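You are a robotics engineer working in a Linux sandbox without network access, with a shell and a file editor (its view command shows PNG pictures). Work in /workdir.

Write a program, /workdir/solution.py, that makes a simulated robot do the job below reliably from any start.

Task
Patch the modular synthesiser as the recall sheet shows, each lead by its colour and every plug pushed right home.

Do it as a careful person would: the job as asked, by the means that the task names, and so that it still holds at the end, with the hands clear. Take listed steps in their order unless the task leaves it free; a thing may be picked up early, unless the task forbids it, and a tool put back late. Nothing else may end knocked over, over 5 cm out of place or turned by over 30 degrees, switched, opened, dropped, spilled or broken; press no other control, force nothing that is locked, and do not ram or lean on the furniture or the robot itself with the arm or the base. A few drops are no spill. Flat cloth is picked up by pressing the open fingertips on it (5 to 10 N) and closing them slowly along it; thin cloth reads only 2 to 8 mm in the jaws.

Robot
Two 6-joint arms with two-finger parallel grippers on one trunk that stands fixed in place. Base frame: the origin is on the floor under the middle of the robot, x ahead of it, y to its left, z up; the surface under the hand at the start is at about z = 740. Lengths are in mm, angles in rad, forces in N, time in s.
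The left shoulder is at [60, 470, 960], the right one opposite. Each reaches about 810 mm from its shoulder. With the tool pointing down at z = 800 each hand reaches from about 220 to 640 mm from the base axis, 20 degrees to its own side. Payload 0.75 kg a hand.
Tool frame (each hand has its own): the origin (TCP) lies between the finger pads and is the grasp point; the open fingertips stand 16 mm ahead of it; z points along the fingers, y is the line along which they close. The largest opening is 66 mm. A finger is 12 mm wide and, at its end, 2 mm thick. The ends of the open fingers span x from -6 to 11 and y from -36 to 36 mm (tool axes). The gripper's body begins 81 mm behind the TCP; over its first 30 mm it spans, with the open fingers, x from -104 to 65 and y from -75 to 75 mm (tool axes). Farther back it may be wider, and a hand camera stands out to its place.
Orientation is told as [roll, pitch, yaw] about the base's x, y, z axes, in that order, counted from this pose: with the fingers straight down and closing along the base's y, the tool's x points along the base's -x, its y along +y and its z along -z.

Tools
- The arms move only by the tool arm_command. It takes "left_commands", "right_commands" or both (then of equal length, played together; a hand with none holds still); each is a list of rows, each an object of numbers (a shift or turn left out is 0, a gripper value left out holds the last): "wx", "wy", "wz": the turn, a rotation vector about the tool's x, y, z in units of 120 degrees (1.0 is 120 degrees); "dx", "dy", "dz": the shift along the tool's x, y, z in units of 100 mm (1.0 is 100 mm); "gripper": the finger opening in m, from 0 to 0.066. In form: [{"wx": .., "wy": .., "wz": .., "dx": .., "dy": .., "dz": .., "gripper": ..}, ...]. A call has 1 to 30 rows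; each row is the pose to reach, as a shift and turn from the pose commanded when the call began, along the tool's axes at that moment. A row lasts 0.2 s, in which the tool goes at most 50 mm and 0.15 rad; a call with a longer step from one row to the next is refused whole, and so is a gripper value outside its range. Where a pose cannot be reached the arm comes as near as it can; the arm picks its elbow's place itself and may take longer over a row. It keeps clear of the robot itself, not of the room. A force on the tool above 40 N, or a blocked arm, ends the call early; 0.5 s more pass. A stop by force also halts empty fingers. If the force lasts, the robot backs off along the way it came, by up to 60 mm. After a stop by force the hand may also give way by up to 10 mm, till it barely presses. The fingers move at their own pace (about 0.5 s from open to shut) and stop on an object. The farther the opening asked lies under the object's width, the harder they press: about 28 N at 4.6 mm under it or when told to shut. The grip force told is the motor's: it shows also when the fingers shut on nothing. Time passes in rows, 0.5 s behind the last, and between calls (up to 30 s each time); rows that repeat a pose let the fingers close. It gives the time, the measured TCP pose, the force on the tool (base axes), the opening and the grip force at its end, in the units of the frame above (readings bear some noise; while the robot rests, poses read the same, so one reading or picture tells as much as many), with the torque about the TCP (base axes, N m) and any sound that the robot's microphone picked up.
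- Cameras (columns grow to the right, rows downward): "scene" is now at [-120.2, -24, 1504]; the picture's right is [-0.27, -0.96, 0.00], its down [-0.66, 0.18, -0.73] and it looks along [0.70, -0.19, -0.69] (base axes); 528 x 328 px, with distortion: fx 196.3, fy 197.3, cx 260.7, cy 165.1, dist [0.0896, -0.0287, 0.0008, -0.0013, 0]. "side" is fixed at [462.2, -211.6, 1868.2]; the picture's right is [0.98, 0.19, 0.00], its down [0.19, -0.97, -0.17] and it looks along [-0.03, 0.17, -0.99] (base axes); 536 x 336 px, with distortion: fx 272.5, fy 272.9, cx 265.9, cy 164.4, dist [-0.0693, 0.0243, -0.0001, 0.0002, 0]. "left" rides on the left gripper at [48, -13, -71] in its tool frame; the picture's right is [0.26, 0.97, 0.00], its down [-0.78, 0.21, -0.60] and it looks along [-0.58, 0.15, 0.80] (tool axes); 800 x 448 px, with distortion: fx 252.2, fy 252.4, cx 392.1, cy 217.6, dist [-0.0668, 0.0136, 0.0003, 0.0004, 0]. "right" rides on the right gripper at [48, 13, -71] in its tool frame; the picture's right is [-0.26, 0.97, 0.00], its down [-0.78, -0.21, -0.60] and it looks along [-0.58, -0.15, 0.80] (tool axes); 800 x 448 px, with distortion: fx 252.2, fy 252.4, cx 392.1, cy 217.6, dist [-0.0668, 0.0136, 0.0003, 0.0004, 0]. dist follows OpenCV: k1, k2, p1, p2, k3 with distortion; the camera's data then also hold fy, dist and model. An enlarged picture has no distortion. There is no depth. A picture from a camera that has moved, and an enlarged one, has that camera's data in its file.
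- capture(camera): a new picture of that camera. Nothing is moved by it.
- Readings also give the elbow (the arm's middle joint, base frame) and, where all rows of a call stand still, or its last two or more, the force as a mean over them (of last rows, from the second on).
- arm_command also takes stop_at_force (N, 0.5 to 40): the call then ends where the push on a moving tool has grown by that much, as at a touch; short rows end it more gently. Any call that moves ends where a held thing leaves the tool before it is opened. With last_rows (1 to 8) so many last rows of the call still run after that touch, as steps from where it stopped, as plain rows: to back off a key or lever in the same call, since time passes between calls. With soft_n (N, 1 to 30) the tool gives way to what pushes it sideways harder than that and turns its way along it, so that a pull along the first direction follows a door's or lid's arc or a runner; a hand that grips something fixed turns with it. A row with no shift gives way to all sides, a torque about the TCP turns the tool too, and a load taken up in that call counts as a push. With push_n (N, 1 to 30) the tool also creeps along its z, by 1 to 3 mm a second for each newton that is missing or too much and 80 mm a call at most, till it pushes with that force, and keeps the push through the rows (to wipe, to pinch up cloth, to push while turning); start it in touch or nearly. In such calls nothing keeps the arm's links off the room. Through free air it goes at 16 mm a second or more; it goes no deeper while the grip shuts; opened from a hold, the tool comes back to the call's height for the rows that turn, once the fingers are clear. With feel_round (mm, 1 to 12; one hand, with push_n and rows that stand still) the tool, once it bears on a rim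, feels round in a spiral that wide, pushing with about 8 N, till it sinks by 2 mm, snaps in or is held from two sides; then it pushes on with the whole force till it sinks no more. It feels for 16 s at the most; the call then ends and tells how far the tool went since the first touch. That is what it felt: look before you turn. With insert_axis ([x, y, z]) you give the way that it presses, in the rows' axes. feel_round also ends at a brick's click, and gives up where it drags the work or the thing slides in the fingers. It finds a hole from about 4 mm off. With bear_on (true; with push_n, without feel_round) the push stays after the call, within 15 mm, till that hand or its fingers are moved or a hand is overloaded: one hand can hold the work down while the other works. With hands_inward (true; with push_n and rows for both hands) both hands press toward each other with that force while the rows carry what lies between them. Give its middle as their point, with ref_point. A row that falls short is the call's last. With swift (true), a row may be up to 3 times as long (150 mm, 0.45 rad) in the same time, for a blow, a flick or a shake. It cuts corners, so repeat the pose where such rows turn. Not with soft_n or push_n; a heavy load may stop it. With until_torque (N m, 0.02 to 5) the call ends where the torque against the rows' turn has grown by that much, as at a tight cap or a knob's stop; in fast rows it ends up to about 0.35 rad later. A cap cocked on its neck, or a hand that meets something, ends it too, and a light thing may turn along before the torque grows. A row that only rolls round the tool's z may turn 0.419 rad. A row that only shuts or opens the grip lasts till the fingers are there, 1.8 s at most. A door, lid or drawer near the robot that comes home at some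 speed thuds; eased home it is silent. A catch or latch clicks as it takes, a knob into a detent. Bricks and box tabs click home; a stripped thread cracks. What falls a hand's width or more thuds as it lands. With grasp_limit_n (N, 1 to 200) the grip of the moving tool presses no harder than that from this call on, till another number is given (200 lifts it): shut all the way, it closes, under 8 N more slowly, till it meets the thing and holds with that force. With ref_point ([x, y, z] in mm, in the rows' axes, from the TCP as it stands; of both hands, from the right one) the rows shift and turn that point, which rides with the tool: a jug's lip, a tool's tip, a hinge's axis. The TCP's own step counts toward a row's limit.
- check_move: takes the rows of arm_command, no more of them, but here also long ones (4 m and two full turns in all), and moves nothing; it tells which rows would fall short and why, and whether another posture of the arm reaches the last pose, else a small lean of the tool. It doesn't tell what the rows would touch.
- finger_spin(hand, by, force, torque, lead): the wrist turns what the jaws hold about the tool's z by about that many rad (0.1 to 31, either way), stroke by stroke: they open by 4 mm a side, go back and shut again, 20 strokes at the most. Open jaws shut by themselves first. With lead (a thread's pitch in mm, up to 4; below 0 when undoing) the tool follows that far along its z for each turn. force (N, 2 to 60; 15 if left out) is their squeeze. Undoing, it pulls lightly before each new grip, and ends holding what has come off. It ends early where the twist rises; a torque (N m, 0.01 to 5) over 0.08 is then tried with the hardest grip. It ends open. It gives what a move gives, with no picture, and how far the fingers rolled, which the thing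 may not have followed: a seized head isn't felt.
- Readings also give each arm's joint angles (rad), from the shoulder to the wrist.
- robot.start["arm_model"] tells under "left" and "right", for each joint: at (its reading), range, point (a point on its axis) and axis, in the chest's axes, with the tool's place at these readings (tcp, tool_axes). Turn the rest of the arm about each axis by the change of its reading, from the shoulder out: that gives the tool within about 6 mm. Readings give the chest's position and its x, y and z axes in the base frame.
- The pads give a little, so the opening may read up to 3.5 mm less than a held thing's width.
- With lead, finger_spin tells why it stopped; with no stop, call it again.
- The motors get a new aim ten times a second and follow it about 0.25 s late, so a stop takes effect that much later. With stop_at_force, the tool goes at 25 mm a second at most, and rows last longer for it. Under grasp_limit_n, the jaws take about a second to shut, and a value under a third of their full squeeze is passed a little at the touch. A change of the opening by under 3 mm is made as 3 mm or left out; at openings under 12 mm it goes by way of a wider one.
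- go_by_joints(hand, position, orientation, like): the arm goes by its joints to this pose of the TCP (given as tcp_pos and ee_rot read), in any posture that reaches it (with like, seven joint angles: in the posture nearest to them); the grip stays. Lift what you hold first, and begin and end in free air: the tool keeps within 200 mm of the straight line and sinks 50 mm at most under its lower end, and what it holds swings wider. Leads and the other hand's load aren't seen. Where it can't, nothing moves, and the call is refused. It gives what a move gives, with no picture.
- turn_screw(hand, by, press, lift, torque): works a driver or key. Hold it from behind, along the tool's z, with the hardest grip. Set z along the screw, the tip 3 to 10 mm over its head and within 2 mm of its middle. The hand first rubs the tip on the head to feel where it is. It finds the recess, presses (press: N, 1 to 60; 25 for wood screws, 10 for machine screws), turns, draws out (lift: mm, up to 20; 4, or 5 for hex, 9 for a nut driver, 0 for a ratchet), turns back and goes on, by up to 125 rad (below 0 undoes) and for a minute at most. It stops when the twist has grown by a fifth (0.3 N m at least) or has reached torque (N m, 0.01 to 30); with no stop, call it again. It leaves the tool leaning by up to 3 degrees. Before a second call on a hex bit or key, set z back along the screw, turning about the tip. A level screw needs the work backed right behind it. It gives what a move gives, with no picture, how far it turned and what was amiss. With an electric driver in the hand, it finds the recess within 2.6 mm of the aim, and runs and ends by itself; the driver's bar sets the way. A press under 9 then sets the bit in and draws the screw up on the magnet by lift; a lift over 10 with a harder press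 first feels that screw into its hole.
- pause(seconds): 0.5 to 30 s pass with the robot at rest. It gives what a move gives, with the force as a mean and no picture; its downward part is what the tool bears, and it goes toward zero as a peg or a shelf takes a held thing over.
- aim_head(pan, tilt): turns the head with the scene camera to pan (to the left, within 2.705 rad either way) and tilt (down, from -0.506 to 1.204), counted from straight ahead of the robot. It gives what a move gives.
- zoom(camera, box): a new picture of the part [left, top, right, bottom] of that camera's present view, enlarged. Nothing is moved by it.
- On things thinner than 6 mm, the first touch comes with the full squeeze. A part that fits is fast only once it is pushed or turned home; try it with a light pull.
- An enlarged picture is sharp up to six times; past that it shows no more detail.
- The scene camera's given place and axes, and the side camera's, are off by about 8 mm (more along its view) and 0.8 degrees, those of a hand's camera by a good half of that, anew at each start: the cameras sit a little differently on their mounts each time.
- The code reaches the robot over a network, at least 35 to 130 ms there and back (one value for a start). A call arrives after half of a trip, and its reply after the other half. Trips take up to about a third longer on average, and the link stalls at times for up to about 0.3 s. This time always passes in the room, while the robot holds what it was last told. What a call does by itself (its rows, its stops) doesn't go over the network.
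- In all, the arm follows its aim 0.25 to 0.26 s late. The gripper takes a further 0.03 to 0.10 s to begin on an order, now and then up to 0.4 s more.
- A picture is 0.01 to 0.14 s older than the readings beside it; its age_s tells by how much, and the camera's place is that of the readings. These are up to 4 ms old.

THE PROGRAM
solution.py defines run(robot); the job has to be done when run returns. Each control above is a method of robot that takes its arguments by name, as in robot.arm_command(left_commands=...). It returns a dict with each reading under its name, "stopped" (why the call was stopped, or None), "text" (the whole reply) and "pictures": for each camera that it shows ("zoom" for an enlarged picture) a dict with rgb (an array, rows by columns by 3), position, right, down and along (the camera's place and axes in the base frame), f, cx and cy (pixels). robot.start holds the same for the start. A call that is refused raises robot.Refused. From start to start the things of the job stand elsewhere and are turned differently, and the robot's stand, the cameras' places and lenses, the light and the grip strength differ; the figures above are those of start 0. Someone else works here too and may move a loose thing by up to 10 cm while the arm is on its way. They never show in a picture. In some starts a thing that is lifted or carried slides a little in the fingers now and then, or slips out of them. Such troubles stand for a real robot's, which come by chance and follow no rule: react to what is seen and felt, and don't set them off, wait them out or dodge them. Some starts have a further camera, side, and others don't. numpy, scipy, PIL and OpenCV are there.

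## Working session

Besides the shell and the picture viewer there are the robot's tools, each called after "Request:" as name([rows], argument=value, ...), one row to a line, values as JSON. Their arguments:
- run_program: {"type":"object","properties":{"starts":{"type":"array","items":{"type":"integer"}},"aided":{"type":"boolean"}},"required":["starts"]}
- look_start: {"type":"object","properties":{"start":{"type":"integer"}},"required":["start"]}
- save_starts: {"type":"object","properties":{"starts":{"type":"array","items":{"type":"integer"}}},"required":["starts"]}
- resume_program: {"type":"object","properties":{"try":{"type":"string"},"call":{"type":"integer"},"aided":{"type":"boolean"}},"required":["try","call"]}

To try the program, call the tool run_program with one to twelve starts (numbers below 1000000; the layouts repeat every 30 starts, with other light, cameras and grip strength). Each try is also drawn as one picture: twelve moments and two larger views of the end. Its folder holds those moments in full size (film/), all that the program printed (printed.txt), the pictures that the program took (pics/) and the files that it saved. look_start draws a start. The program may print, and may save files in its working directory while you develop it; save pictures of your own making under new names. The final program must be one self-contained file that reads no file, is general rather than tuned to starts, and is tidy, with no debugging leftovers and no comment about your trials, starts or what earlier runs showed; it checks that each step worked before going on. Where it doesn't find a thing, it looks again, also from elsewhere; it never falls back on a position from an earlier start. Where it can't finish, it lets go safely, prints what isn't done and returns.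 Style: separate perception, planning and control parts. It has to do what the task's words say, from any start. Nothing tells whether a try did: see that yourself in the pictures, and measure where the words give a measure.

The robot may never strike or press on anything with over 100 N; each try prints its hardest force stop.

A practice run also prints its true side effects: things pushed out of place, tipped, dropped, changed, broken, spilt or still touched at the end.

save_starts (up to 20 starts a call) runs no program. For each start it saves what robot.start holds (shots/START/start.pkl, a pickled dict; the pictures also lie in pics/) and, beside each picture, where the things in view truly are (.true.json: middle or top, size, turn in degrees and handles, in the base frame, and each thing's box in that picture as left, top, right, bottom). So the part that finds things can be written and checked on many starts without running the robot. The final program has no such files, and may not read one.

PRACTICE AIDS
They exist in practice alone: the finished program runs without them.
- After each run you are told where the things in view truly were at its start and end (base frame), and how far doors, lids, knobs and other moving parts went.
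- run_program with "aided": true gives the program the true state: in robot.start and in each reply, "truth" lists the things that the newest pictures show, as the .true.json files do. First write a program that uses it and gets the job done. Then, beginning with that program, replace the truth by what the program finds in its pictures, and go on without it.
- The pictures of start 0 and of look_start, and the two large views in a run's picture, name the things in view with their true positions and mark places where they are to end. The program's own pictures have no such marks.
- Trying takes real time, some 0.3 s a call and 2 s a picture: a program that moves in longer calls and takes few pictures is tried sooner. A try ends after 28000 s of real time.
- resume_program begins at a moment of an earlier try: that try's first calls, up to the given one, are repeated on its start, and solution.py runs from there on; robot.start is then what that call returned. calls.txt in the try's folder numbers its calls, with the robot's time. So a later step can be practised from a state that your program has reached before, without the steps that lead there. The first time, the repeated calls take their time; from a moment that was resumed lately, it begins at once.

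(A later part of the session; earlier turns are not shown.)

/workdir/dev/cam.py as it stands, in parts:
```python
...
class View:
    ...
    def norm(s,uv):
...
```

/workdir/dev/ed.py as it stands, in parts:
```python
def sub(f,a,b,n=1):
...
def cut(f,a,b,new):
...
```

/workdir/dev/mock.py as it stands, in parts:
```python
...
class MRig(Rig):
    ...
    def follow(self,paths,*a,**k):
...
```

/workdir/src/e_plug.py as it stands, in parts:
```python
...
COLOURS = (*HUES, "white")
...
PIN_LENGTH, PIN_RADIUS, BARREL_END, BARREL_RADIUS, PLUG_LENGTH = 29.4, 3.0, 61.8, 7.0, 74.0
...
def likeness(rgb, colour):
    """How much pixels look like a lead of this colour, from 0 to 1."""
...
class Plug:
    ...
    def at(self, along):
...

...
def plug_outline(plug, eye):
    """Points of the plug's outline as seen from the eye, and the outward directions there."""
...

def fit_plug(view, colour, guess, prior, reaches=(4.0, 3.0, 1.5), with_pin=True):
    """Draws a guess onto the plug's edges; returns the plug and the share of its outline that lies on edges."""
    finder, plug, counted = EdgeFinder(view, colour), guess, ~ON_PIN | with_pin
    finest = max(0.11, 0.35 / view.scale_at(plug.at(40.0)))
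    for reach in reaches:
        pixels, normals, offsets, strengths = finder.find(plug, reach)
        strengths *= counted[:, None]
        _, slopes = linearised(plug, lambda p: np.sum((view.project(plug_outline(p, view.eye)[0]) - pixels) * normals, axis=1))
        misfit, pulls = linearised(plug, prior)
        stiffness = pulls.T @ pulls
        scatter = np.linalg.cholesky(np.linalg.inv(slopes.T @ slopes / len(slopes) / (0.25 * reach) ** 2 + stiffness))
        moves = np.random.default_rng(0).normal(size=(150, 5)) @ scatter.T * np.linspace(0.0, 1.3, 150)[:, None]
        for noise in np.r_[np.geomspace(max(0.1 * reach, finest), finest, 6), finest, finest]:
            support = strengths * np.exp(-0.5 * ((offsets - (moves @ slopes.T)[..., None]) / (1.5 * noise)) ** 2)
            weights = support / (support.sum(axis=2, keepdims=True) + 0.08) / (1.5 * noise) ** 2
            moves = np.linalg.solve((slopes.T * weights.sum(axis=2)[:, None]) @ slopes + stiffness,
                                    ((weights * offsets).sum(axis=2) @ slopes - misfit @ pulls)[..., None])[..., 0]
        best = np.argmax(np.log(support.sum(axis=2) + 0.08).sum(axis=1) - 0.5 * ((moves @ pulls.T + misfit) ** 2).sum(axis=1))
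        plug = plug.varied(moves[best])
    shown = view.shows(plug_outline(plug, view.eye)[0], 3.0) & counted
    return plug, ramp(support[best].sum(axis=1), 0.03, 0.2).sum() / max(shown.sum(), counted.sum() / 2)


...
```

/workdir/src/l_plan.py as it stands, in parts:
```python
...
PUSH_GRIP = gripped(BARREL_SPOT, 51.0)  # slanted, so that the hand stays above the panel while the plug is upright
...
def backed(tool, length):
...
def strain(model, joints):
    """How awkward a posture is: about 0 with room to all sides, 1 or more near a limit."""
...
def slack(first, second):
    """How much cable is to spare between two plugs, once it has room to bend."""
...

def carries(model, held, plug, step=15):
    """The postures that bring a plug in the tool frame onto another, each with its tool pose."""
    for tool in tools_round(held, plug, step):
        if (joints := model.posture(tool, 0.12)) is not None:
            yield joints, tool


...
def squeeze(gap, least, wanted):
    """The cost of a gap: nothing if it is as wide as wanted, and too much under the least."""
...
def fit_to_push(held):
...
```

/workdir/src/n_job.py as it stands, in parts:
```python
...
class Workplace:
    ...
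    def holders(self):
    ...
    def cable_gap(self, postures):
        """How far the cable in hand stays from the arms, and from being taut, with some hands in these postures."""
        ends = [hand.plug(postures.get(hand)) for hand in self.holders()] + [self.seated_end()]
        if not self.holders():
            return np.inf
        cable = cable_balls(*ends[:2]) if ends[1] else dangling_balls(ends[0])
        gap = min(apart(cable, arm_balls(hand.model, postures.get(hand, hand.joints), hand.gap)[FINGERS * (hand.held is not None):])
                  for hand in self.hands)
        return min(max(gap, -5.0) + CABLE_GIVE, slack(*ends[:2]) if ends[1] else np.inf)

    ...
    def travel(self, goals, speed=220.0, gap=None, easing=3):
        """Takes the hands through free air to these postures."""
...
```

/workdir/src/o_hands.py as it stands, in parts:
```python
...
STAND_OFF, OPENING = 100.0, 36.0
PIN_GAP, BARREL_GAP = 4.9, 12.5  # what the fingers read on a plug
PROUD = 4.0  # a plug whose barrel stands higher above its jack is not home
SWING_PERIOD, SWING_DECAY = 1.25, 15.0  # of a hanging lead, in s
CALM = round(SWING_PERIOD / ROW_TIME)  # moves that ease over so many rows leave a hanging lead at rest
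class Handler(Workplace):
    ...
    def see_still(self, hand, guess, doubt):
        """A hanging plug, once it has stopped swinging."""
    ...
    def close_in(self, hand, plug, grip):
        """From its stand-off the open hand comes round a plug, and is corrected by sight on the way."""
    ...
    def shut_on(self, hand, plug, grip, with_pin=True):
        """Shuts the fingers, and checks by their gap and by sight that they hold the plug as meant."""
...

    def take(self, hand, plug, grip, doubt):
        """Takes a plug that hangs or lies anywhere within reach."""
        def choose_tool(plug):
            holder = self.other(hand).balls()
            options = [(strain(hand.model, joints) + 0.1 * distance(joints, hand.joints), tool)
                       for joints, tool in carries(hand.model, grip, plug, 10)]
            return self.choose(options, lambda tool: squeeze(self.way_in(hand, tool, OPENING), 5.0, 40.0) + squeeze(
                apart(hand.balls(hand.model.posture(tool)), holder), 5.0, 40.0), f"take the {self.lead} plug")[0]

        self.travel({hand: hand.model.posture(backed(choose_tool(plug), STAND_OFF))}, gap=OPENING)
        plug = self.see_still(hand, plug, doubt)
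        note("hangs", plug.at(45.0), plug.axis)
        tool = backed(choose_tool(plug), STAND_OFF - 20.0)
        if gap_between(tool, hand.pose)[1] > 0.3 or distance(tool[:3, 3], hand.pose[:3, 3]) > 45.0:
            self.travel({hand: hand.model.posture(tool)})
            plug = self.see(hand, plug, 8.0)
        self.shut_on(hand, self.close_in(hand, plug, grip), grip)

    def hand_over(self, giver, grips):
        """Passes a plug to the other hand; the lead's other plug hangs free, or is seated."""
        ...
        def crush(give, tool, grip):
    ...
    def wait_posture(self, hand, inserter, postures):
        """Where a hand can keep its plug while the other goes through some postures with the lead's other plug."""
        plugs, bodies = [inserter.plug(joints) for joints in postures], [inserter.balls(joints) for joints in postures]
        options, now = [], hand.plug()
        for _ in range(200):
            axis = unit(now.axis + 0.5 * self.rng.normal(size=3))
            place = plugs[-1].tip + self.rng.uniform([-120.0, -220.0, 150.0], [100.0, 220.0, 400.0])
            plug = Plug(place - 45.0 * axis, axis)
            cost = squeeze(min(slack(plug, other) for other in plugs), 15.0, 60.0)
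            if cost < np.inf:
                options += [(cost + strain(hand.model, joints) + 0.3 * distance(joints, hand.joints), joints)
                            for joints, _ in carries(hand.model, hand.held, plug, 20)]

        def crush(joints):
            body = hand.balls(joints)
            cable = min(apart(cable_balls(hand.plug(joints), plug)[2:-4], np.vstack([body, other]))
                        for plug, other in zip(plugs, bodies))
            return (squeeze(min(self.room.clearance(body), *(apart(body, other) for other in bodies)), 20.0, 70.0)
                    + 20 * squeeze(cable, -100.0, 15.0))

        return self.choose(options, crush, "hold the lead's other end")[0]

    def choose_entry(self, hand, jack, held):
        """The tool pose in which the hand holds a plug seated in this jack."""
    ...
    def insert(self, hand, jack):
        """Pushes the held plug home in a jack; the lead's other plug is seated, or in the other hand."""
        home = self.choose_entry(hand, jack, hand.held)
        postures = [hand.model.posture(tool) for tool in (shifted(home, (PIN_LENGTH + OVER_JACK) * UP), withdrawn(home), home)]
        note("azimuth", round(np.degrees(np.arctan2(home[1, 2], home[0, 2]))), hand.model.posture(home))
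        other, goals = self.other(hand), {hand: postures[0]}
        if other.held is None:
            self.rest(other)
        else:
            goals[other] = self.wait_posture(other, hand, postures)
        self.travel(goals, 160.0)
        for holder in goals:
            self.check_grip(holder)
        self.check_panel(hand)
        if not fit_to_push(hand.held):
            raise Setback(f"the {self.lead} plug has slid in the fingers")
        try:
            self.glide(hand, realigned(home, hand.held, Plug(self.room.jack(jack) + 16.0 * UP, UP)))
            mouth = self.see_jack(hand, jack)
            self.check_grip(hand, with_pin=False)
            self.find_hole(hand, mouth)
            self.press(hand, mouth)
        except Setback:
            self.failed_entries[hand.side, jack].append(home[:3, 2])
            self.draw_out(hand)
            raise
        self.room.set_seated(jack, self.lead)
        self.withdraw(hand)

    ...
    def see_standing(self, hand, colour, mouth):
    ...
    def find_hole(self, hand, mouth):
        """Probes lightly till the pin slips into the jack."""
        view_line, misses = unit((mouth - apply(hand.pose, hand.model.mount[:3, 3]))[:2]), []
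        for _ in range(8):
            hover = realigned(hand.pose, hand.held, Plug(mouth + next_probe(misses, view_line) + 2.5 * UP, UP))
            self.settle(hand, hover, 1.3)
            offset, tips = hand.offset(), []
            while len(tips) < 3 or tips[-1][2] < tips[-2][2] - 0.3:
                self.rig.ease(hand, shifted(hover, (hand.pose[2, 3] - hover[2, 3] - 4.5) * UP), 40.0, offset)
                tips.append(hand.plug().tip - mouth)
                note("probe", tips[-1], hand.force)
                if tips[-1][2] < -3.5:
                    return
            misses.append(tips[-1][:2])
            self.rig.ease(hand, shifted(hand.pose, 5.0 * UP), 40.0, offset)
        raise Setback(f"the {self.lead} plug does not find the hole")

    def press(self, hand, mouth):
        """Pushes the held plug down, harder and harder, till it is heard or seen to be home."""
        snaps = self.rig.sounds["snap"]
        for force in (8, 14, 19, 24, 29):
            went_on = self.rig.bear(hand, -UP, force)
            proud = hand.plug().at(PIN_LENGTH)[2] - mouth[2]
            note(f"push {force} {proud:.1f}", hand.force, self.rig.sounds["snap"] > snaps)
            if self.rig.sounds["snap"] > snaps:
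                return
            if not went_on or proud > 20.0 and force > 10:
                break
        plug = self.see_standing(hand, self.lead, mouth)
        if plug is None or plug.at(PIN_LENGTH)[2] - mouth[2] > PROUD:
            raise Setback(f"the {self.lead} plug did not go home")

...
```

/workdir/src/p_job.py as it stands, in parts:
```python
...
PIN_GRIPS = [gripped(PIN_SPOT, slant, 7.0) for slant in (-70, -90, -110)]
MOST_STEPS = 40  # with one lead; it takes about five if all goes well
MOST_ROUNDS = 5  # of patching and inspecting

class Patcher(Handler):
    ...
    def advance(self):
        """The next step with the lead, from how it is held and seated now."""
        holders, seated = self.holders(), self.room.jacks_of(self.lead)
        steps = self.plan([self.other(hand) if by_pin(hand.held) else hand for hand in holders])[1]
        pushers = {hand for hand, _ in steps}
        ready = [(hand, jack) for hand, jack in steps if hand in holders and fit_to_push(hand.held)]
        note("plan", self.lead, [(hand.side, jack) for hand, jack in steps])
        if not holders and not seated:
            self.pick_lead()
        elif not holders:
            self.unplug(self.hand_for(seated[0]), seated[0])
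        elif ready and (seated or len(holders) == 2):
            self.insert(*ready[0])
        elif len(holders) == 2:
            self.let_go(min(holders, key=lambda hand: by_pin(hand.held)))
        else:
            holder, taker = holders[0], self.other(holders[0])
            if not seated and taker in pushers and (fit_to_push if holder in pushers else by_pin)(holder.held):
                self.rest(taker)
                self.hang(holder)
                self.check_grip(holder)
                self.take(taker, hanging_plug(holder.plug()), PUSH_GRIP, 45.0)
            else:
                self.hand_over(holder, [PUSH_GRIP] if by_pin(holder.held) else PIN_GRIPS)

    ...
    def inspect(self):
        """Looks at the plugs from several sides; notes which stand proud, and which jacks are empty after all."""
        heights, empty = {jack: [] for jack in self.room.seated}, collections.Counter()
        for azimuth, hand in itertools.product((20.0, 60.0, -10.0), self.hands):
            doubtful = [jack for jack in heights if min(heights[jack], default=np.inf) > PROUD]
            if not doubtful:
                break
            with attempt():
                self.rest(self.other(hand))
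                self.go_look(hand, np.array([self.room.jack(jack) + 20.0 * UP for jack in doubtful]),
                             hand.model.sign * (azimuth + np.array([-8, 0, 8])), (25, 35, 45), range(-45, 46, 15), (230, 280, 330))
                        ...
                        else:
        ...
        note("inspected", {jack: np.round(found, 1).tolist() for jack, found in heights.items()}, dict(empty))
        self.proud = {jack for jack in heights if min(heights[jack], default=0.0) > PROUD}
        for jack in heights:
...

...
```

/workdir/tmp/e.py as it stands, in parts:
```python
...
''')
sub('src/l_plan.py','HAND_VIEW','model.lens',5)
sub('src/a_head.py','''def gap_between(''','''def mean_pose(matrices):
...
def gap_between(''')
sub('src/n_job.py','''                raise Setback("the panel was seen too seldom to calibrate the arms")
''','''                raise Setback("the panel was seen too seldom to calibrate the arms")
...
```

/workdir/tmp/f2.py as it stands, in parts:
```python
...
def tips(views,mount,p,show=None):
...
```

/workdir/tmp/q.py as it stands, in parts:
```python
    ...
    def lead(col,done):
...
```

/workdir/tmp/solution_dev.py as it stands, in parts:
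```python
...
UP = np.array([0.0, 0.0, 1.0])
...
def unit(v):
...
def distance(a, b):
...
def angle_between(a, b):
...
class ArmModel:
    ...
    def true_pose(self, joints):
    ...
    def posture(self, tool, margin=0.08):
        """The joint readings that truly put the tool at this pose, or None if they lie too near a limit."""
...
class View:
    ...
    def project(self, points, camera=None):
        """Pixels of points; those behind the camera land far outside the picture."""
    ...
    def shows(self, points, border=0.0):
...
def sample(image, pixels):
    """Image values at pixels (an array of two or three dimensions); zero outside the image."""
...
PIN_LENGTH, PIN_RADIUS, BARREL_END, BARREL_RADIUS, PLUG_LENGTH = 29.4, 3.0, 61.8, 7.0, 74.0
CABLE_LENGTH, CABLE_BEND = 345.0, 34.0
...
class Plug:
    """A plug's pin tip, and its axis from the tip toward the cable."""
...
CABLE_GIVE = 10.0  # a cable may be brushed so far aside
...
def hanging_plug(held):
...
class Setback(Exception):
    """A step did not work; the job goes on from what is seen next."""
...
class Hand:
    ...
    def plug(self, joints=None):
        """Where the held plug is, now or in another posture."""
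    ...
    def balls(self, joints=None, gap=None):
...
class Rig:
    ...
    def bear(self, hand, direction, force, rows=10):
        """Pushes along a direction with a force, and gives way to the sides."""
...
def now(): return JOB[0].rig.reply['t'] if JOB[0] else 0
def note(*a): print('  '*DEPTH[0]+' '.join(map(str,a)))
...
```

```bash
cd /workdir; cp -r src tmp/src_before; cat > tmp/e1.py <<'EOF'
from dev.ed import *
sub('src/e_plug.py','''def fit_plug(view, colour, guess''','''def of_other_colour(view, plug, colour):
    """Whether a plug's barrel clearly looks like that of another lead."""
    side = unit(np.cross(plug.axis, plug.at(45.0) - view.eye))
    rgb = sample(view.rgb, view.project(plug.at(np.arange(33.0, 61.0, 2.0))[:, None] + np.outer([-3.5, 0.0, 3.5], side)))
    return max(likeness(rgb, other).mean() for other in COLOURS) > likeness(rgb, colour).mean() + 0.3


def fit_plug(view, colour, guess''')
sub('src/e_plug.py','''    shown = view.shows(plug_outline(plug, view.eye)[0], 3.0) & counted
''','''    if of_other_colour(view, plug, colour):
        return plug, 0.0
    shown = view.shows(plug_outline(plug, view.eye)[0], 3.0) & counted
''')
sub('src/o_hands.py','''                if tips[-1][2] < -3.5:
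                    return
            misses''','''                if tips[-1][2] < -IN_HOLE:
                    return
            if tips[-1][2] < -IN_HOLE / 3:
                self.rig.bear(hand, -UP, 8, 6)
                note("deep probe", hand.plug().tip - mouth, hand.force)
                if (hand.plug().tip - mouth)[2] < -IN_HOLE:
                    return
            misses''')
sub('src/o_hands.py','''PROUD = 4.0  # a plug whose barrel stands higher above its jack is not home
''','''IN_HOLE = 3.5  # a pin's tip that has sunk so deep is in the jack
PROUD = 5.0  # a plug whose barrel is seen higher above its jack is not home
''')
cut('src/o_hands.py','''        snaps = self.rig.sounds["snap"]
''','''        plug = self.see_standing(hand, self.lead, mouth)
        if plug is None or plug.at(PIN''','''        snaps, proud = self.rig.sounds["snap"], np.inf
        for force in (8, 14, 19, 24, 29, 30, 30, 30, 30):
            went_on = self.rig.bear(hand, -UP, force)
            before, proud = proud, hand.plug().at(PIN_LENGTH)[2] - mouth[2]
            note(f"push {force} {proud:.1f}", hand.force, self.rig.sounds["snap"] > snaps)
            if self.rig.sounds["snap"] > snaps:
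                return
            if not went_on or (force > 10 and proud > 20.0) or (force == 30 and before - proud < 0.2) or proud < -8.0:
                break
''')
EOF
python3 tmp/e1.py; cat dev/ed.py; sed -n '/def press/,/def draw_out/p' src/o_hands.py; grep -n -B12 -A6 "did not go home" runs/034_start4*/printed.txt | cut -c1-170 | head -40;  grep -n -A8 "push 24" runs/034_start41/printed.txt | cut -c1-150 | head -50
```

```text
def sub(f,a,b,n=1):
    f='/workdir/'+f; s=open(f).read(); assert s.count(a)>=1,(f,a); open(f,'w').write(s.replace(a,b,n))
def cut(f,a,b,new):
    f='/workdir/'+f; s=open(f).read(); i=s.index(a); j=s.index(b,i) if b else len(s); open(f,'w').write(s[:i]+new+s[j:])
    def press(self, hand, mouth):
        """Pushes the held plug down, harder and harder, till it is heard or seen to be home."""
        snaps, proud = self.rig.sounds["snap"], np.inf
        for force in (8, 14, 19, 24, 29, 30, 30, 30, 30):
            went_on = self.rig.bear(hand, -UP, force)
            before, proud = proud, hand.plug().at(PIN_LENGTH)[2] - mouth[2]
            note(f"push {force} {proud:.1f}", hand.force, self.rig.sounds["snap"] > snaps)
            if self.rig.sounds["snap"] > snaps:
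                return
            if not went_on or (force > 10 and proud > 20.0) or (force == 30 and before - proud < 0.2) or proud < -8.0:
                break
        plug = self.see_standing(hand, self.lead, mouth)
        if plug is None or plug.at(PIN_LENGTH)[2] - mouth[2] > PROUD:
            raise Setback(f"the {self.lead} plug did not go home")

    def draw_out(self, hand):
runs/034_start42/printed.txt-1498-    probe [1.9 0.3 0.4] [-1.3 -1.9  4.1]
runs/034_start42/printed.txt-1499-    probe [1.9 0.2 0.2] [ 1.3 -0.5  6.8]
runs/034_start42/printed.txt-1500-    probe [ 0.2 -2.5  0.3] [0.3 0.5 2.5]
runs/034_start42/printed.txt-1501-    probe [ 0.6 -1.8  0.2] [-0.9 -2.4  5.6]
runs/034_start42/printed.txt-1502-    probe [ 1.8 -0.9  0.5] [-0.7 -2.6  3. ]
runs/034_start42/printed.txt-1503-    probe [-1.2 -1.8 -1.2] [-5.6 -4.9  3.1]
runs/034_start42/printed.txt-1504-    probe [-0.5 -0.2 -1.4] [-3.3 -6.2  5. ]
runs/034_start42/printed.txt-1505-    probe [-0.4  0.3 -3.1] [-3.3 -1.8  4.7]
runs/034_start42/printed.txt-1506-    probe [-1.3 -0.1 -5.5] [-2.4 -1.6  4.1]
runs/034_start42/printed.txt-1507-    push 8 23.7 [-3.2 -3.2  8.2] False
runs/034_start42/printed.txt-1508-    push 14 23.1 [-2.5 -2.4 11.7] False
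runs/034_start42/printed.txt-1509-    standing blue 0.58 [-0.7  1.  19.3] [0.1 0.6]
runs/034_start42/printed.txt:1510:setback: the blue plug did not go home
runs/034_start42/printed.txt-1511-  >recover blue t=3054 c=2267
runs/034_start42/printed.txt-1512-    grip#696 right 0.3 0.66
runs/034_start42/printed.txt-1513-    grip#696 right 4.0 0.82
runs/034_start42/printed.txt-1514-    holds at 51.2 slant 64.2 [ 1.9 -0.2] 12.2
runs/034_start42/printed.txt-1515-  plan blue [('right', 13)]
runs/034_start42/printed.txt-1516-  >hand_over blue right t=3054 c=2268
58:    push 24 -2.0 [-1.2  2.7 20.4] True
59-  plan green [('left', 10)]
60-  >hand_over green right t=170 c=103
61-    chose at 0.64
62-    handover [ 350.6  -28.1 1001.6] [-0.7 -0.6  0.4]
63-    grip#35 right 0.3 0.96
64-    holds at 12.4 slant -84.8 [ 0.2 10.8] 5.1
65-    fit#36 0.79 [-2.5  0.9  0.5] 0.5
66-    fit#37 0.81 [ 2.6 -1.1 -3. ] 0.3
--
155:    push 24 9.1 [-2.   3.3 22.3] False
156-    push 29 2.3 [-0.8  3.9 26.2] False
157-    standing white 0.78 [-0.4 -0.6  2. ] [-0.2  0.6]
158-  plan white [('right', 6)]
159-  >hand_over white right t=345 c=211
160-    chose at 0.47
161-    handover [264.3 143.6 996.9] [-0.8  0.6 -0.2]
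162-    grip#73 right 0.3 0.24
163-    grip#73 right 4.0 0.36
--
283:    push 24 -0.2 [-2.  -2.2 20.6] True
284-  plan red [('right', 9)]
285-  >hand_over red left t=615 c=354
286-    chose at 0.43
287-    handover [ 263.7  -73.  1003.6] [-0.8  0.6 -0.2]
288-    grip#125 left 0.3 0.96
289-    holds at 14.2 slant -90.0 [0.3 8.7] 5.1
290-    fit#126 0.82 [-4.2 -2.9 -1.3] 0.5
291-    fit#127 0.84 [1.8 0.4 0.1] 0.3
--
312:    push 24 -0.3 [-2.8 -3.6 20.8] True
313->take_stock red left False t=680 c=395
314-  lying left {'yellow': [[565, 316, 746], [568, 267, 747]], 'blue': [[632, 158, 747], [652, 197, 747]]} {'yellow': 0.0, 'blue': 0.0}
315->patch_lead yellow t=686 c=399
316-  plan yellow [('left', 0), ('right', 2)]
317-  >pick yellow left t=686 c=399
318-    chose at 0.38
319-    fit#139 0.92 [-1.  -0.1  1.3] 1.3
320-    fit#140 0.89 [-0.1  0.1 -0.9] 0.9
--
399:    push 24 -1.1 [-1.8 -3.3 20.2] True
400->take_stock yellow left False t=853 c=495
401-  lying left {'blue': [[647, 186, 748], [665, 217, 747]]} {'blue': 0.0}
402->patch_lead blue t=858 c=499
403-  plan blue [('right', 3), ('right', 13)]
404-  >pick blue left t=858 c=499
405-    chose at 2.40
406-    fit#173 0.83 [-3.2  1.1  2.5] 0.3
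407-    fit#174 0.87 [-0.  -0.2 -0.9] 0.8
--
```

```bash
cd /workdir; for f in runs/0[23]*/printed.txt; do s=$(grep -E "push [0-9]+ .*True" $f | awk '{print $2}' | tr '\n' ' '); n=$(grep -E "push 29 .*False" $f | awk '{print $3}' | tr '\n' ' '); [ -n "$s" ] && echo "$(basename $(dirname $f)): $s | $n"; done; sed -n 150,157p runs/034_start41/printed.txt
```

```text
025_start35: 24 18 30 18 24  | 
025_start37: 30 18 18  | 
026_start31: 29 29  | 
026_start32: 24 24 24  | 
026_start33: 24 24 24 24 19  | 
026_start35: 24 24 14 19  | 
028_start31: 29 29 19 24  | 
028_start32: 24 19 24 19 29 24 24 19 19 24 24 24  | 
028_start33: 24 24 24 24  | 
028_start35: 24 24 19 19 24 19 24 19 19 19 19 19  | 
034_start41: 24 19 19 24 24 19 24 24 14 19 24  | 2.3 
034_start42: 19 24 19 24 19 19 24 24  | 
034_start43: 29 24 19 19 19 19 24 19 19 24  | 
034_start44: 19 19 24 24 19 19 19 24 14 19 19 24  | 
034_start45: 24 24 19 19 24 19 24 24 24 19 24  | 
034_start46: 19 24 14 24 14 24 24 19 24 19 19 14  | 
    probe [ 0.3 -0.1 -3.4] [ 1.9 -0.6  6.2]
    probe [ 0.9 -0.8 -5.8] [ 0.5 -0.9  6.9]
    push 8 20.4 [ 0.9 -0.2  7.5] False
    push 14 15.1 [-0.6  1.6 12. ] False
    push 19 10.3 [-1.9  2.8 17.3] False
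    push 24 9.1 [-2.   3.3 22.3] False
    push 29 2.3 [-0.8  3.9 26.2] False
    standing white 0.78 [-0.4 -0.6  2. ] [-0.2  0.6]
```

```bash
cd /workdir; cat > tmp/e2.py <<'EOF'
from dev.ed import *
cut('src/o_hands.py','''    def press(self, hand, mouth):''','''    def draw_out''','''    def press(self, hand, mouth):
        """Pushes the held plug down, harder and harder while it moves; tells whether it was heard to snap home."""
        snaps, proud = self.rig.sounds["snap"], np.inf
        for force in (8, 14, 19, 24, 29, 30, 30, 30, 30):
            went_on = self.rig.bear(hand, -UP, force)
            before, proud = proud, hand.plug().at(PIN_LENGTH)[2] - mouth[2]
            note(f"push {force} {proud:.1f}", hand.force, self.rig.sounds["snap"] > snaps)
            stuck = (force > 10 and proud > 20.0) or (force == 30 and before - proud < 0.2)
            if self.rig.sounds["snap"] > snaps or not went_on or stuck or proud < -8.0:
                break
        return self.rig.sounds["snap"] > snaps

    def looks_home(self, hand, mouth):
        plug = self.see_standing(hand, self.lead, mouth)
        return plug is not None and plug.at(PIN_LENGTH)[2] - mouth[2] < 2.0

''')
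sub('src/o_hands.py','''            self.press(hand, mouth)
        except Setback:''','''            if not self.press(hand, mouth) and not (self.failed_entries[hand.side, jack] and self.looks_home(hand, mouth)):
                raise Setback(f"the {self.lead} plug did not go home")
        except Setback:''')
sub('src/o_hands.py','''PROUD = 5.0  # a plug whose barrel is seen higher above its jack is not home
''','')
sub('src/p_job.py','''MOST_STEPS = 40  # with one lead; it takes about five if all goes well
''','''MOST_STEPS = 30  # with one lead; it takes about five if all goes well
DOUBTFUL, PROUD = 4.5, 5.3  # heights above its jack at which a plug's barrel is looked at again, and pushed again
''')
sub('src/p_job.py','''if min(heights[jack], default=np.inf) > PROUD]''','''if np.median(heights[jack] or np.inf) > DOUBTFUL]''')
sub('src/p_job.py','''if min(heights[jack], default=0.0) > PROUD}''','''if np.median(heights[jack] or 0.0) > PROUD}''')
# lasso
sub('src/l_plan.py','''def carries(model''','''def snare(tool, plug, other):
    """How far a cable is from lying straight ahead of the hand that holds its plug; a loose one may loop round the hand."""
    ahead, way = unit(tool[:3, 2] - plug.axis * (plug.axis @ tool[:3, 2])), other.at(PLUG_LENGTH) - plug.at(PLUG_LENGTH)
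    return max(-way @ ahead - 0.4 * abs(way @ tool[:3, 1]), 0.0) + max(CABLE_LENGTH - 130.0 - np.linalg.norm(way), 0.0)


def carries(model''')
sub('src/n_job.py','''        return min(max(gap, -5.0) + CABLE_GIVE, slack''','''        if len(self.holders()) == 2:
            gap = min([gap] + [20.0 - 0.4 * snare(hand.model.true_pose(postures.get(hand, hand.joints)), plug, other)
                               for hand, plug, other in zip(self.hands, ends, ends[1::-1]) if fit_to_push(hand.held)])
        return min(max(gap, -5.0) + CABLE_GIVE, slack''')
sub('src/n_job.py','''"""How far the cable in hand stays from the arms, and from being taut, with some hands in these postures."""''','''"""How far the cable in hand stays from the arms, from looping and from being taut, with some hands in these postures."""''')
cut('src/o_hands.py','''        options, now = [], hand.plug()
''','''        def crush(joints):
            body = hand.balls(joints)''','''        options, now, tools = [], hand.plug(), [inserter.model.true_pose(joints) for joints in postures]
        for _ in range(500):
            axis = unit(now.axis + 0.5 * self.rng.normal(size=3))
            end = plugs[-1].at(PLUG_LENGTH) + self.rng.uniform([-150.0, -240.0, 100.0], [180.0, 240.0, 300.0])
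            plug = Plug(end - PLUG_LENGTH * axis, axis)
            cost = (squeeze(min(slack(plug, other) for other in plugs), 15.0, 50.0)
                    + np.mean([(snare(tool, other, plug) / 40.0) ** 2 for tool, other in zip(tools, plugs)])
                    + 0.5 * (1.0 + axis @ unit(end - plugs[-1].at(PLUG_LENGTH + 100.0))))
            if cost < 5.0:
                options += [(cost + strain(hand.model, joints) + 0.3 * distance(joints, hand.joints), joints)
                            for joints, _ in carries(hand.model, hand.held, plug, 20)]

''')
sub('src/o_hands.py','''    def take(self, hand, plug, grip, doubt):
        """Takes a plug that hangs or lies anywhere within reach."""
        def choose_tool(plug):
            holder = self.other(hand).balls()
            options = [(strain(hand.model, joints) + 0.1 * distance(joints, hand.joints), tool)
                       for joints, tool in carries(hand.model, grip, plug, 10)]''','''    def take(self, hand, jack):
        """Takes the plug that hangs from the other hand, facing about as it will at the jack so as not to twist the cable."""
        def choose_tool(plug):
            holder = self.other(hand).balls()
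            options = [(strain(hand.model, joints) + 0.1 * distance(joints, hand.joints) + 0.8 * angle_between(tool[:3, 2], facing) ** 2, tool)
                       for joints, tool in carries(hand.model, PUSH_GRIP, plug, 10)]''')
sub('src/o_hands.py','''        self.travel({hand: hand.model.posture(backed(choose_tool(plug), STAND_OFF))}, gap=OPENING)
        plug = self.see_still(hand, plug, doubt)
        note("hangs", plug.at(45.0), plug.axis)
''','''        expected, facing = hanging_plug(self.other(hand).plug()), self.choose_entry(hand, jack, PUSH_GRIP)[:3, 2]
        self.travel({hand: hand.model.posture(backed(choose_tool(expected), STAND_OFF))}, gap=OPENING)
        plug = self.see_still(hand, expected, 45.0)
        note("hangs", plug.at(45.0), plug.axis, plug.at(45.0) - expected.at(45.0))
''')
sub('src/o_hands.py','''self.shut_on(hand, self.close_in(hand, plug, grip), grip)

    def hand_over''','''self.shut_on(hand, self.close_in(hand, plug, PUSH_GRIP), PUSH_GRIP)

    def hand_over''')
sub('src/p_job.py','''self.take(taker, hanging_plug(holder.plug()), PUSH_GRIP, 45.0)''','''self.take(taker, next(jack for hand, jack in steps if hand is taker))''')
EOF
python3 tmp/e2.py; cat dev/mock.py; cat dev/rel.py | head -30
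```

```text
import sys,traceback; exec(open('/workdir/dev/load.py').read())
VERB=len(sys.argv)>3
note=(lambda *a:print('   ',*a)) if VERB else (lambda *a:None)
snapshot=lambda *a:None
PATCH=dict(yellow=[0,2],white=[1,6],blue=[3,13],green=[4,10],red=[7,9],purple=[11,12])
class Rb:
    start=start(0); Refused=KeyError
class MRig(Rig):
    t=0; n=0
    def play(self,aims,gap=None,**o):
        for h,path in aims.items():
            for a in path: h.aim_at(a)
            h.joints=h.goal if getattr(h,'goal',None) is not None else h.joints; h.read=h.model.read_pose(h.joints)
            if gap is not None: h.gap=gap
        self.t+=0.5+0.2*len(path); self.n+=1
        return True
    def follow(self,paths,*a,**k):
        for h,p in paths.items(): h.goal=p[-1]
        return super().follow(paths,*a,**k)
    def ease(self,h,target,*a,**k):
        h.goal=h.line_to(target)[-1]; return super().ease(h,target,*a,**k)
    def pause(self,s): pass
    def bear(self,*a): return True
class M(Patcher):
    def __init__(self,seed):
        super().__init__(Rb); self.rig=MRig(Rb); self.hands=list(self.rig.hands.values()); self.r=r=np.random.default_rng(seed); self.trace=[]
        for h in self.hands: h.model.set_errors(r.normal(size=18)*ArmModel.ERROR_SPREAD*0.7)
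        self.P=pose(turn_z(deg(r.uniform(-10,10))),[r.uniform(280,495),r.uniform(-135,85),800])
        self.desk={}
        for k,c in enumerate(('blue','yellow','red','green','white','purple')):
            y=self.P[1,3]+(1 if k<3 else -1)*(240+90*(k%3)); y=np.clip(y,-570,420); a=heading(deg(180+r.uniform(-25,25))); x=r.uniform(400,620)
            self.desk[c]=[Plug(np.array([x,y+d,747.]),a) for d in (-22,22)]
    def calibrate_arms(self): self.room.set_panel(self.P)
    def read_patch(self): self.room.set_sheet(expected_sheet(self.P)); return PATCH
    def survey(self,side,colours,thorough):
        h=self.rig.hands[side]
        for x in (400.,590.): self.go_look(h,np.array([(x+dx,-h.model.sign*y,TABLE_Z) for dx in (-110,0,110) for y in (80,330,580)]),reaches=(380,430))
        return Stock({c:self.desk[c] for c in colours if (c in('blue','yellow','red'))==(side=='left')},[{}])
    def see(self,h,g,d): return g
    def see_still(self,h,g,d):
        a=unit(UP+self.r.normal(size=3)*0.15); return Plug(g.at(45.)-45*a+self.r.normal(size=3)*12,a)
    def check_grip(self,h,*a,**k):
        h.gap=4.9 if by_pin(h.held) else 12.5
    def check_panel(self,h): pass
    def see_jack(self,h,j): return self.room.jack(j)
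    def see_standing(self,h,c,m): return Plug(m-PIN_LENGTH*UP,UP)
    def find_hole(self,h,m): self.settle(h,realigned(h.pose,h.held,Plug(m-PIN_LENGTH*UP,UP)))
    def press(self,h,m): self.trace.append(h.side[0].upper())
    def draw_out(self,h): self.glide(h,shifted(h.pose,(PANEL_Z+OVER_JACK-h.plug().tip[2])*UP))
    def patch_lead(self): self.trace.append(' '+self.lead[0]+':'); super().patch_lead()
    def hand_over(self,*a): super().hand_over(*a); self.trace.append('h')
    def take(self,*a): super().take(*a); self.trace.append('t')
    def recover(self): self.trace.append('!'); super().recover()
if __name__=='__main__':
  for seed in range(int(sys.argv[1]),int(sys.argv[2])):
    m=M(seed); t=time.time()
    try: m.work()
    except Exception: traceback.print_exc(limit=-4)
    print(seed,m.P[:2,3].round(),''.join(m.trace),len(m.room.seated),f'{m.rig.t:.0f}s cpu {time.time()-t:.0f}',flush=True)
# relative path of the holder's plug end in the inserter's plug frame, on the way to a first insertion
exec(open("dev/load.py").read()); import re
for r in sys.argv[1:]:
    d=rundir(r); C={c[0]:c for c in pickle.load(open(d+'/calls.pkl','rb'))}; st=start(int(r.split('.')[1])%30)
    M={s:ArmModel(s,st) for s in SIDES}; cal=pickle.load(open(d+'/cal.pkl','rb'))
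    for s in M: M[s].set_errors(cal['err'][s])
    held={}; side=None; prev=''
    for l in open(d+'/printed.txt'):
        l=l.strip()
        if l.startswith('grip#'): side=l.split()[1]
        if l.startswith('holds at'): w=l.split(); held[side]=gripped(float(w[2]),float(w[4]))
        if l.startswith('>insert') and prev in('>take',):
            _,col,ins,jack,t,c=l.split(); c=int(c[2:])+1; oth=[s for s in SIDES if s!=ins][0]; out=[]
            while C[c][1]=='arm_command' and 'left_commands' in C[c][2] and 'right_commands' in C[c][2]:
                rows={s:C[c][2][s+'_commands'] for s in SIDES}
                for k in range(len(rows['left'])):
                    P={}
                    for s in SIDES:
                        q=rows[s][k]; aim=C[c][4][s][0]; T=M[s].true_pose(aim)@pose(turn(np.array([q['wx'],q['wy'],q['wz']])*deg(120)),np.array([q['dx'],q['dy'],q['dz']])*100); P[s]=T
                    a=held[ins]; b=held[oth].moved(inverse(P[ins])@P[oth]); e=b.at(PLUG_LENGTH)-a.at(PLUG_LENGTH); f=np.cross(a.axis,[0,1,0])
                    up=P[ins][:3,:3].T@UP
                    out.append((e@f,e[1],e@a.axis,CABLE_LENGTH-np.linalg.norm(e),np.degrees(up@f)))
                c+=1
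            out=np.array(out); print(r,col,ins,' '.join('(%d,%d|s%d|g%d)'%(o[0],o[1],o[3],o[4]) for o in out[np.linspace(0,len(out)-1,7).astype(int)[1:]]))
        if l.startswith('>'): prev=l.split()[0]
```

```bash
cd /workdir; python3 - <<'EOF'
from dev.ed import *
sub('dev/mock.py',"def press(self,h,m): self.trace.append(h.side[0].upper())","def press(self,h,m): self.trace.append(h.side[0].upper()); return True")
sub('dev/mock.py',"        for h,p in paths.items(): h.goal=p[-1]\n","""        for h,p in paths.items(): h.goal=p[-1]
        if len(paths)==2 and all(h.held is not None for h in paths) and 'S' in sys.argv:
            (a,pa),(b,pb)=paths.items(); out=[]
            for k in np.linspace(0,len(pa)-1,6).astype(int)[1:]:
                T=a.model.true_pose(pa[k]); A,B=a.plug(pa[k]),b.plug(pb[k]); w=B.at(74.)-A.at(74.); f=unit(T[:3,2]-A.axis*(A.axis@T[:3,2]))
                out.append('(%d,%d|s%d)'%(w@f,w@T[:3,1],345-np.linalg.norm(w)))
            print('   ',a.side,*out,'cable dir %.1f'%(B.axis@unit(-w)))
""")
sub('dev/mock.py',"VERB=len(sys.argv)>3","VERB='v' in sys.argv")
EOF
(timeout 500 python3 dev/mock.py 0 2 S > tmp/m0.txt 2>&1 &  timeout 500 python3 dev/mock.py 2 4 S > tmp/m1.txt 2>&1; wait); cat tmp/m0.txt tmp/m1.txt
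```

```text
Traceback (most recent call last):
  File "/workdir/src/p_job.py", line 87, in advance
    self.insert(*ready[0])
    ~~~~~~~~~~~^^^^^^^^^^^
  File "/workdir/src/o_hands.py", line 294, in insert
    self.travel(goals, 160.0)
    ~~~~~~~~~~~^^^^^^^^^^^^^^
  File "/workdir/src/n_job.py", line 71, in travel
    if self.rig.follow(dict(zip(goals, np.split(path, len(goals), axis=1))), speed, gap, easing):
       ~~~~~~~~~~~~~~~^^^^^^^^^^^^^^^^^^^^^^^^^^^^^^^^^^^^^^^^^^^^^^^^^^^^^^^^^^^^^^^^^^^^^^^^^^
  File "/workdir/dev/mock.py", line 25, in follow
    return super().follow(paths,*a,**k)
           ~~~~~~~~~~~~~~^^^^^^^^^^^^^^
TypeError: Value after * must be an iterable, not Hand
    left (13,-101|s60) (10,-144|s96) (102,-141|s105) (57,-152|s141) (-22,-186|s134) cable dir 0.5
0 [471.  70.]  y:ht 0 66s cpu 3
Traceback (most recent call last):
  File "/workdir/src/p_job.py", line 87, in advance
    self.insert(*ready[0])
    ~~~~~~~~~~~^^^^^^^^^^^
  File "/workdir/src/o_hands.py", line 294, in insert
    self.travel(goals, 160.0)
    ~~~~~~~~~~~^^^^^^^^^^^^^^
  File "/workdir/src/n_job.py", line 71, in travel
    if self.rig.follow(dict(zip(goals, np.split(path, len(goals), axis=1))), speed, gap, easing):
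       ~~~~~~~~~~~~~~~^^^^^^^^^^^^^^^^^^^^^^^^^^^^^^^^^^^^^^^^^^^^^^^^^^^^^^^^^^^^^^^^^^^^^^^^^^
  File "/workdir/dev/mock.py", line 25, in follow
    return super().follow(paths,*a,**k)
           ~~~~~~~~~~~~~~^^^^^^^^^^^^^^
TypeError: Value after * must be an iterable, not Hand
    left (143,104|s112) (154,25|s77) (144,-186|s57) (60,-223|s102) (25,-204|s136) cable dir 0.4
1 [ 379. -121.]  g:ht 0 66s cpu 14
Traceback (most recent call last):
  File "/workdir/src/p_job.py", line 87, in advance
    self.insert(*ready[0])
    ~~~~~~~~~~~^^^^^^^^^^^
  File "/workdir/src/o_hands.py", line 294, in insert
    self.travel(goals, 160.0)
    ~~~~~~~~~~~^^^^^^^^^^^^^^
  File "/workdir/src/n_job.py", line 71, in travel
    if self.rig.follow(dict(zip(goals, np.split(path, len(goals), axis=1))), speed, gap, easing):
       ~~~~~~~~~~~~~~~^^^^^^^^^^^^^^^^^^^^^^^^^^^^^^^^^^^^^^^^^^^^^^^^^^^^^^^^^^^^^^^^^^^^^^^^^^
  File "/workdir/dev/mock.py", line 25, in follow
    return super().follow(paths,*a,**k)
           ~~~~~~~~~~~~~~^^^^^^^^^^^^^^
TypeError: Value after * must be an iterable, not Hand
    left (175,67|s40) (240,88|s40) (182,1|s37) (91,-105|s55) (25,-214|s126) cable dir 0.3
2 [408.  55.]  y:ht 0 69s cpu 9
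Traceback (most recent call last):
  File "/workdir/src/p_job.py", line 87, in advance
    self.insert(*ready[0])
    ~~~~~~~~~~~^^^^^^^^^^^
  File "/workdir/src/o_hands.py", line 294, in insert
    self.travel(goals, 160.0)
    ~~~~~~~~~~~^^^^^^^^^^^^^^
  File "/workdir/src/n_job.py", line 71, in travel
    if self.rig.follow(dict(zip(goals, np.split(path, len(goals), axis=1))), speed, gap, easing):
       ~~~~~~~~~~~~~~~^^^^^^^^^^^^^^^^^^^^^^^^^^^^^^^^^^^^^^^^^^^^^^^^^^^^^^^^^^^^^^^^^^^^^^^^^^
  File "/workdir/dev/mock.py", line 25, in follow
    return super().follow(paths,*a,**k)
           ~~~~~~~~~~~~~~^^^^^^^^^^^^^^
TypeError: Value after * must be an iterable, not Hand
    left (232,-52|s97) (214,89|s100) (239,78|s88) (203,-44|s134) (144,-113|s161) cable dir 0.8
3 [435. -87.]  g:ht 0 65s cpu 8
```

```bash
cd /workdir; python3 - <<'EOF'
from dev.ed import *
sub('dev/mock.py',"def follow(self,paths,*a,**k):","def follow(self,paths,*aa,**kk):")
sub('dev/mock.py',"return super().follow(paths,*a,**k)","return super().follow(paths,*aa,**kk)")
EOF
(timeout 550 python3 dev/mock.py 0 2 S > tmp/m0.txt 2>&1 &  timeout 550 python3 dev/mock.py 2 4 S > tmp/m1.txt 2>&1; wait); cat tmp/m0.txt tmp/m1.txt
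```

```text
    left (13,-101|s60) (10,-144|s96) (102,-141|s105) (57,-152|s141) (-22,-186|s134) cable dir 0.5
    left (193,-102|s97) (193,-74|s115) (212,-59|s99) (211,-2|s116) (192,33|s145) cable dir 0.6
    left (23,-52|s76) (19,-48|s83) (9,-36|s69) (6,-69|s97) (-22,-151|s155) cable dir 0.3
    right (158,-56|s97) (176,-44|s106) (150,-22|s99) (136,51|s136) (115,167|s133) cable dir 0.9
    left (139,-94|s131) (153,-94|s117) (142,-190|s105) (65,-219|s113) (-60,-239|s97) cable dir 0.9
    left (141,-68|s49) (186,-155|s42) (140,-226|s51) (67,-229|s83) (-34,-195|s127) cable dir 0.4
0 [471.  70.]  y:htLhL g:tLhL w:tLhL r:tRhR p:htLR b:htLR 12 582s cpu 36
    left (143,104|s112) (154,25|s77) (144,-186|s57) (60,-223|s102) (25,-204|s136) cable dir 0.4
    right (40,34|s29) (64,8|s70) (74,1|s91) (92,0|s129) (108,15|s162) cable dir 0.8
    left (138,-145|s107) (96,-166|s130) (103,-201|s115) (20,-249|s93) (-102,-213|s108) cable dir 0.4
setback: the right hand can't reach [ 264.   84. 1070.]
    right (-11,88|s51) (18,137|s79) (70,109|s97) (106,112|s120) (130,158|s126) cable dir 0.6
    right (54,144|s69) (91,229|s70) (200,137|s73) (180,142|s99) (1,215|s129) cable dir 0.3
    right (85,47|s85) (153,49|s95) (208,31|s76) (262,31|s50) (26,133|s152) cable dir 0.5
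1 [ 379. -121.]  g:htLR y:tRhR w:htLR r:!tRhR b:tRhR p:htRhR 12 610s cpu 49
    left (175,67|s40) (240,88|s40) (182,1|s37) (91,-105|s55) (25,-214|s126) cable dir 0.3
    left (37,-34|s91) (71,-48|s133) (96,-67|s122) (109,-98|s122) (73,-166|s137) cable dir 1.0
    left (41,-16|s69) (53,-33|s108) (67,-83|s122) (69,-141|s139) (52,-217|s117) cable dir 0.8
    right (36,-121|s72) (138,-114|s76) (146,-78|s73) (163,-62|s68) (156,-1|s166) cable dir 1.0
    left (144,2|s69) (175,-86|s88) (155,-100|s78) (112,-151|s77) (42,-209|s130) cable dir -0.1
    left (49,-214|s88) (51,-208|s124) (113,-214|s101) (58,-191|s143) (27,-194|s148) cable dir 0.7
2 [408.  55.]  y:htLR g:tLhL w:tLhL r:tRhR b:htLR p:htLR 12 571s cpu 46
    left (232,-52|s97) (214,89|s100) (239,78|s88) (203,-44|s134) (144,-113|s161) cable dir 0.8
    right (71,-128|s57) (85,-109|s91) (92,-82|s89) (136,-2|s132) (180,116|s130) cable dir 0.7
    left (102,20|s215) (85,197|s96) (119,62|s71) (139,-94|s99) (157,-106|s150) cable dir 0.3
    right (63,-56|s65) (114,-95|s82) (74,-6|s86) (33,84|s97) (15,170|s143) cable dir 1.0
    right (82,30|s68) (134,23|s93) (220,-61|s69) (218,-30|s101) (159,93|s149) cable dir 0.9
    right (2,-33|s32) (39,-13|s65) (90,65|s98) (96,101|s123) (70,146|s157) cable dir 0.6
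3 [435. -87.]  g:htLR y:tRhR w:htLR r:tRhR b:tRhR p:htRhR 12 602s cpu 62
```

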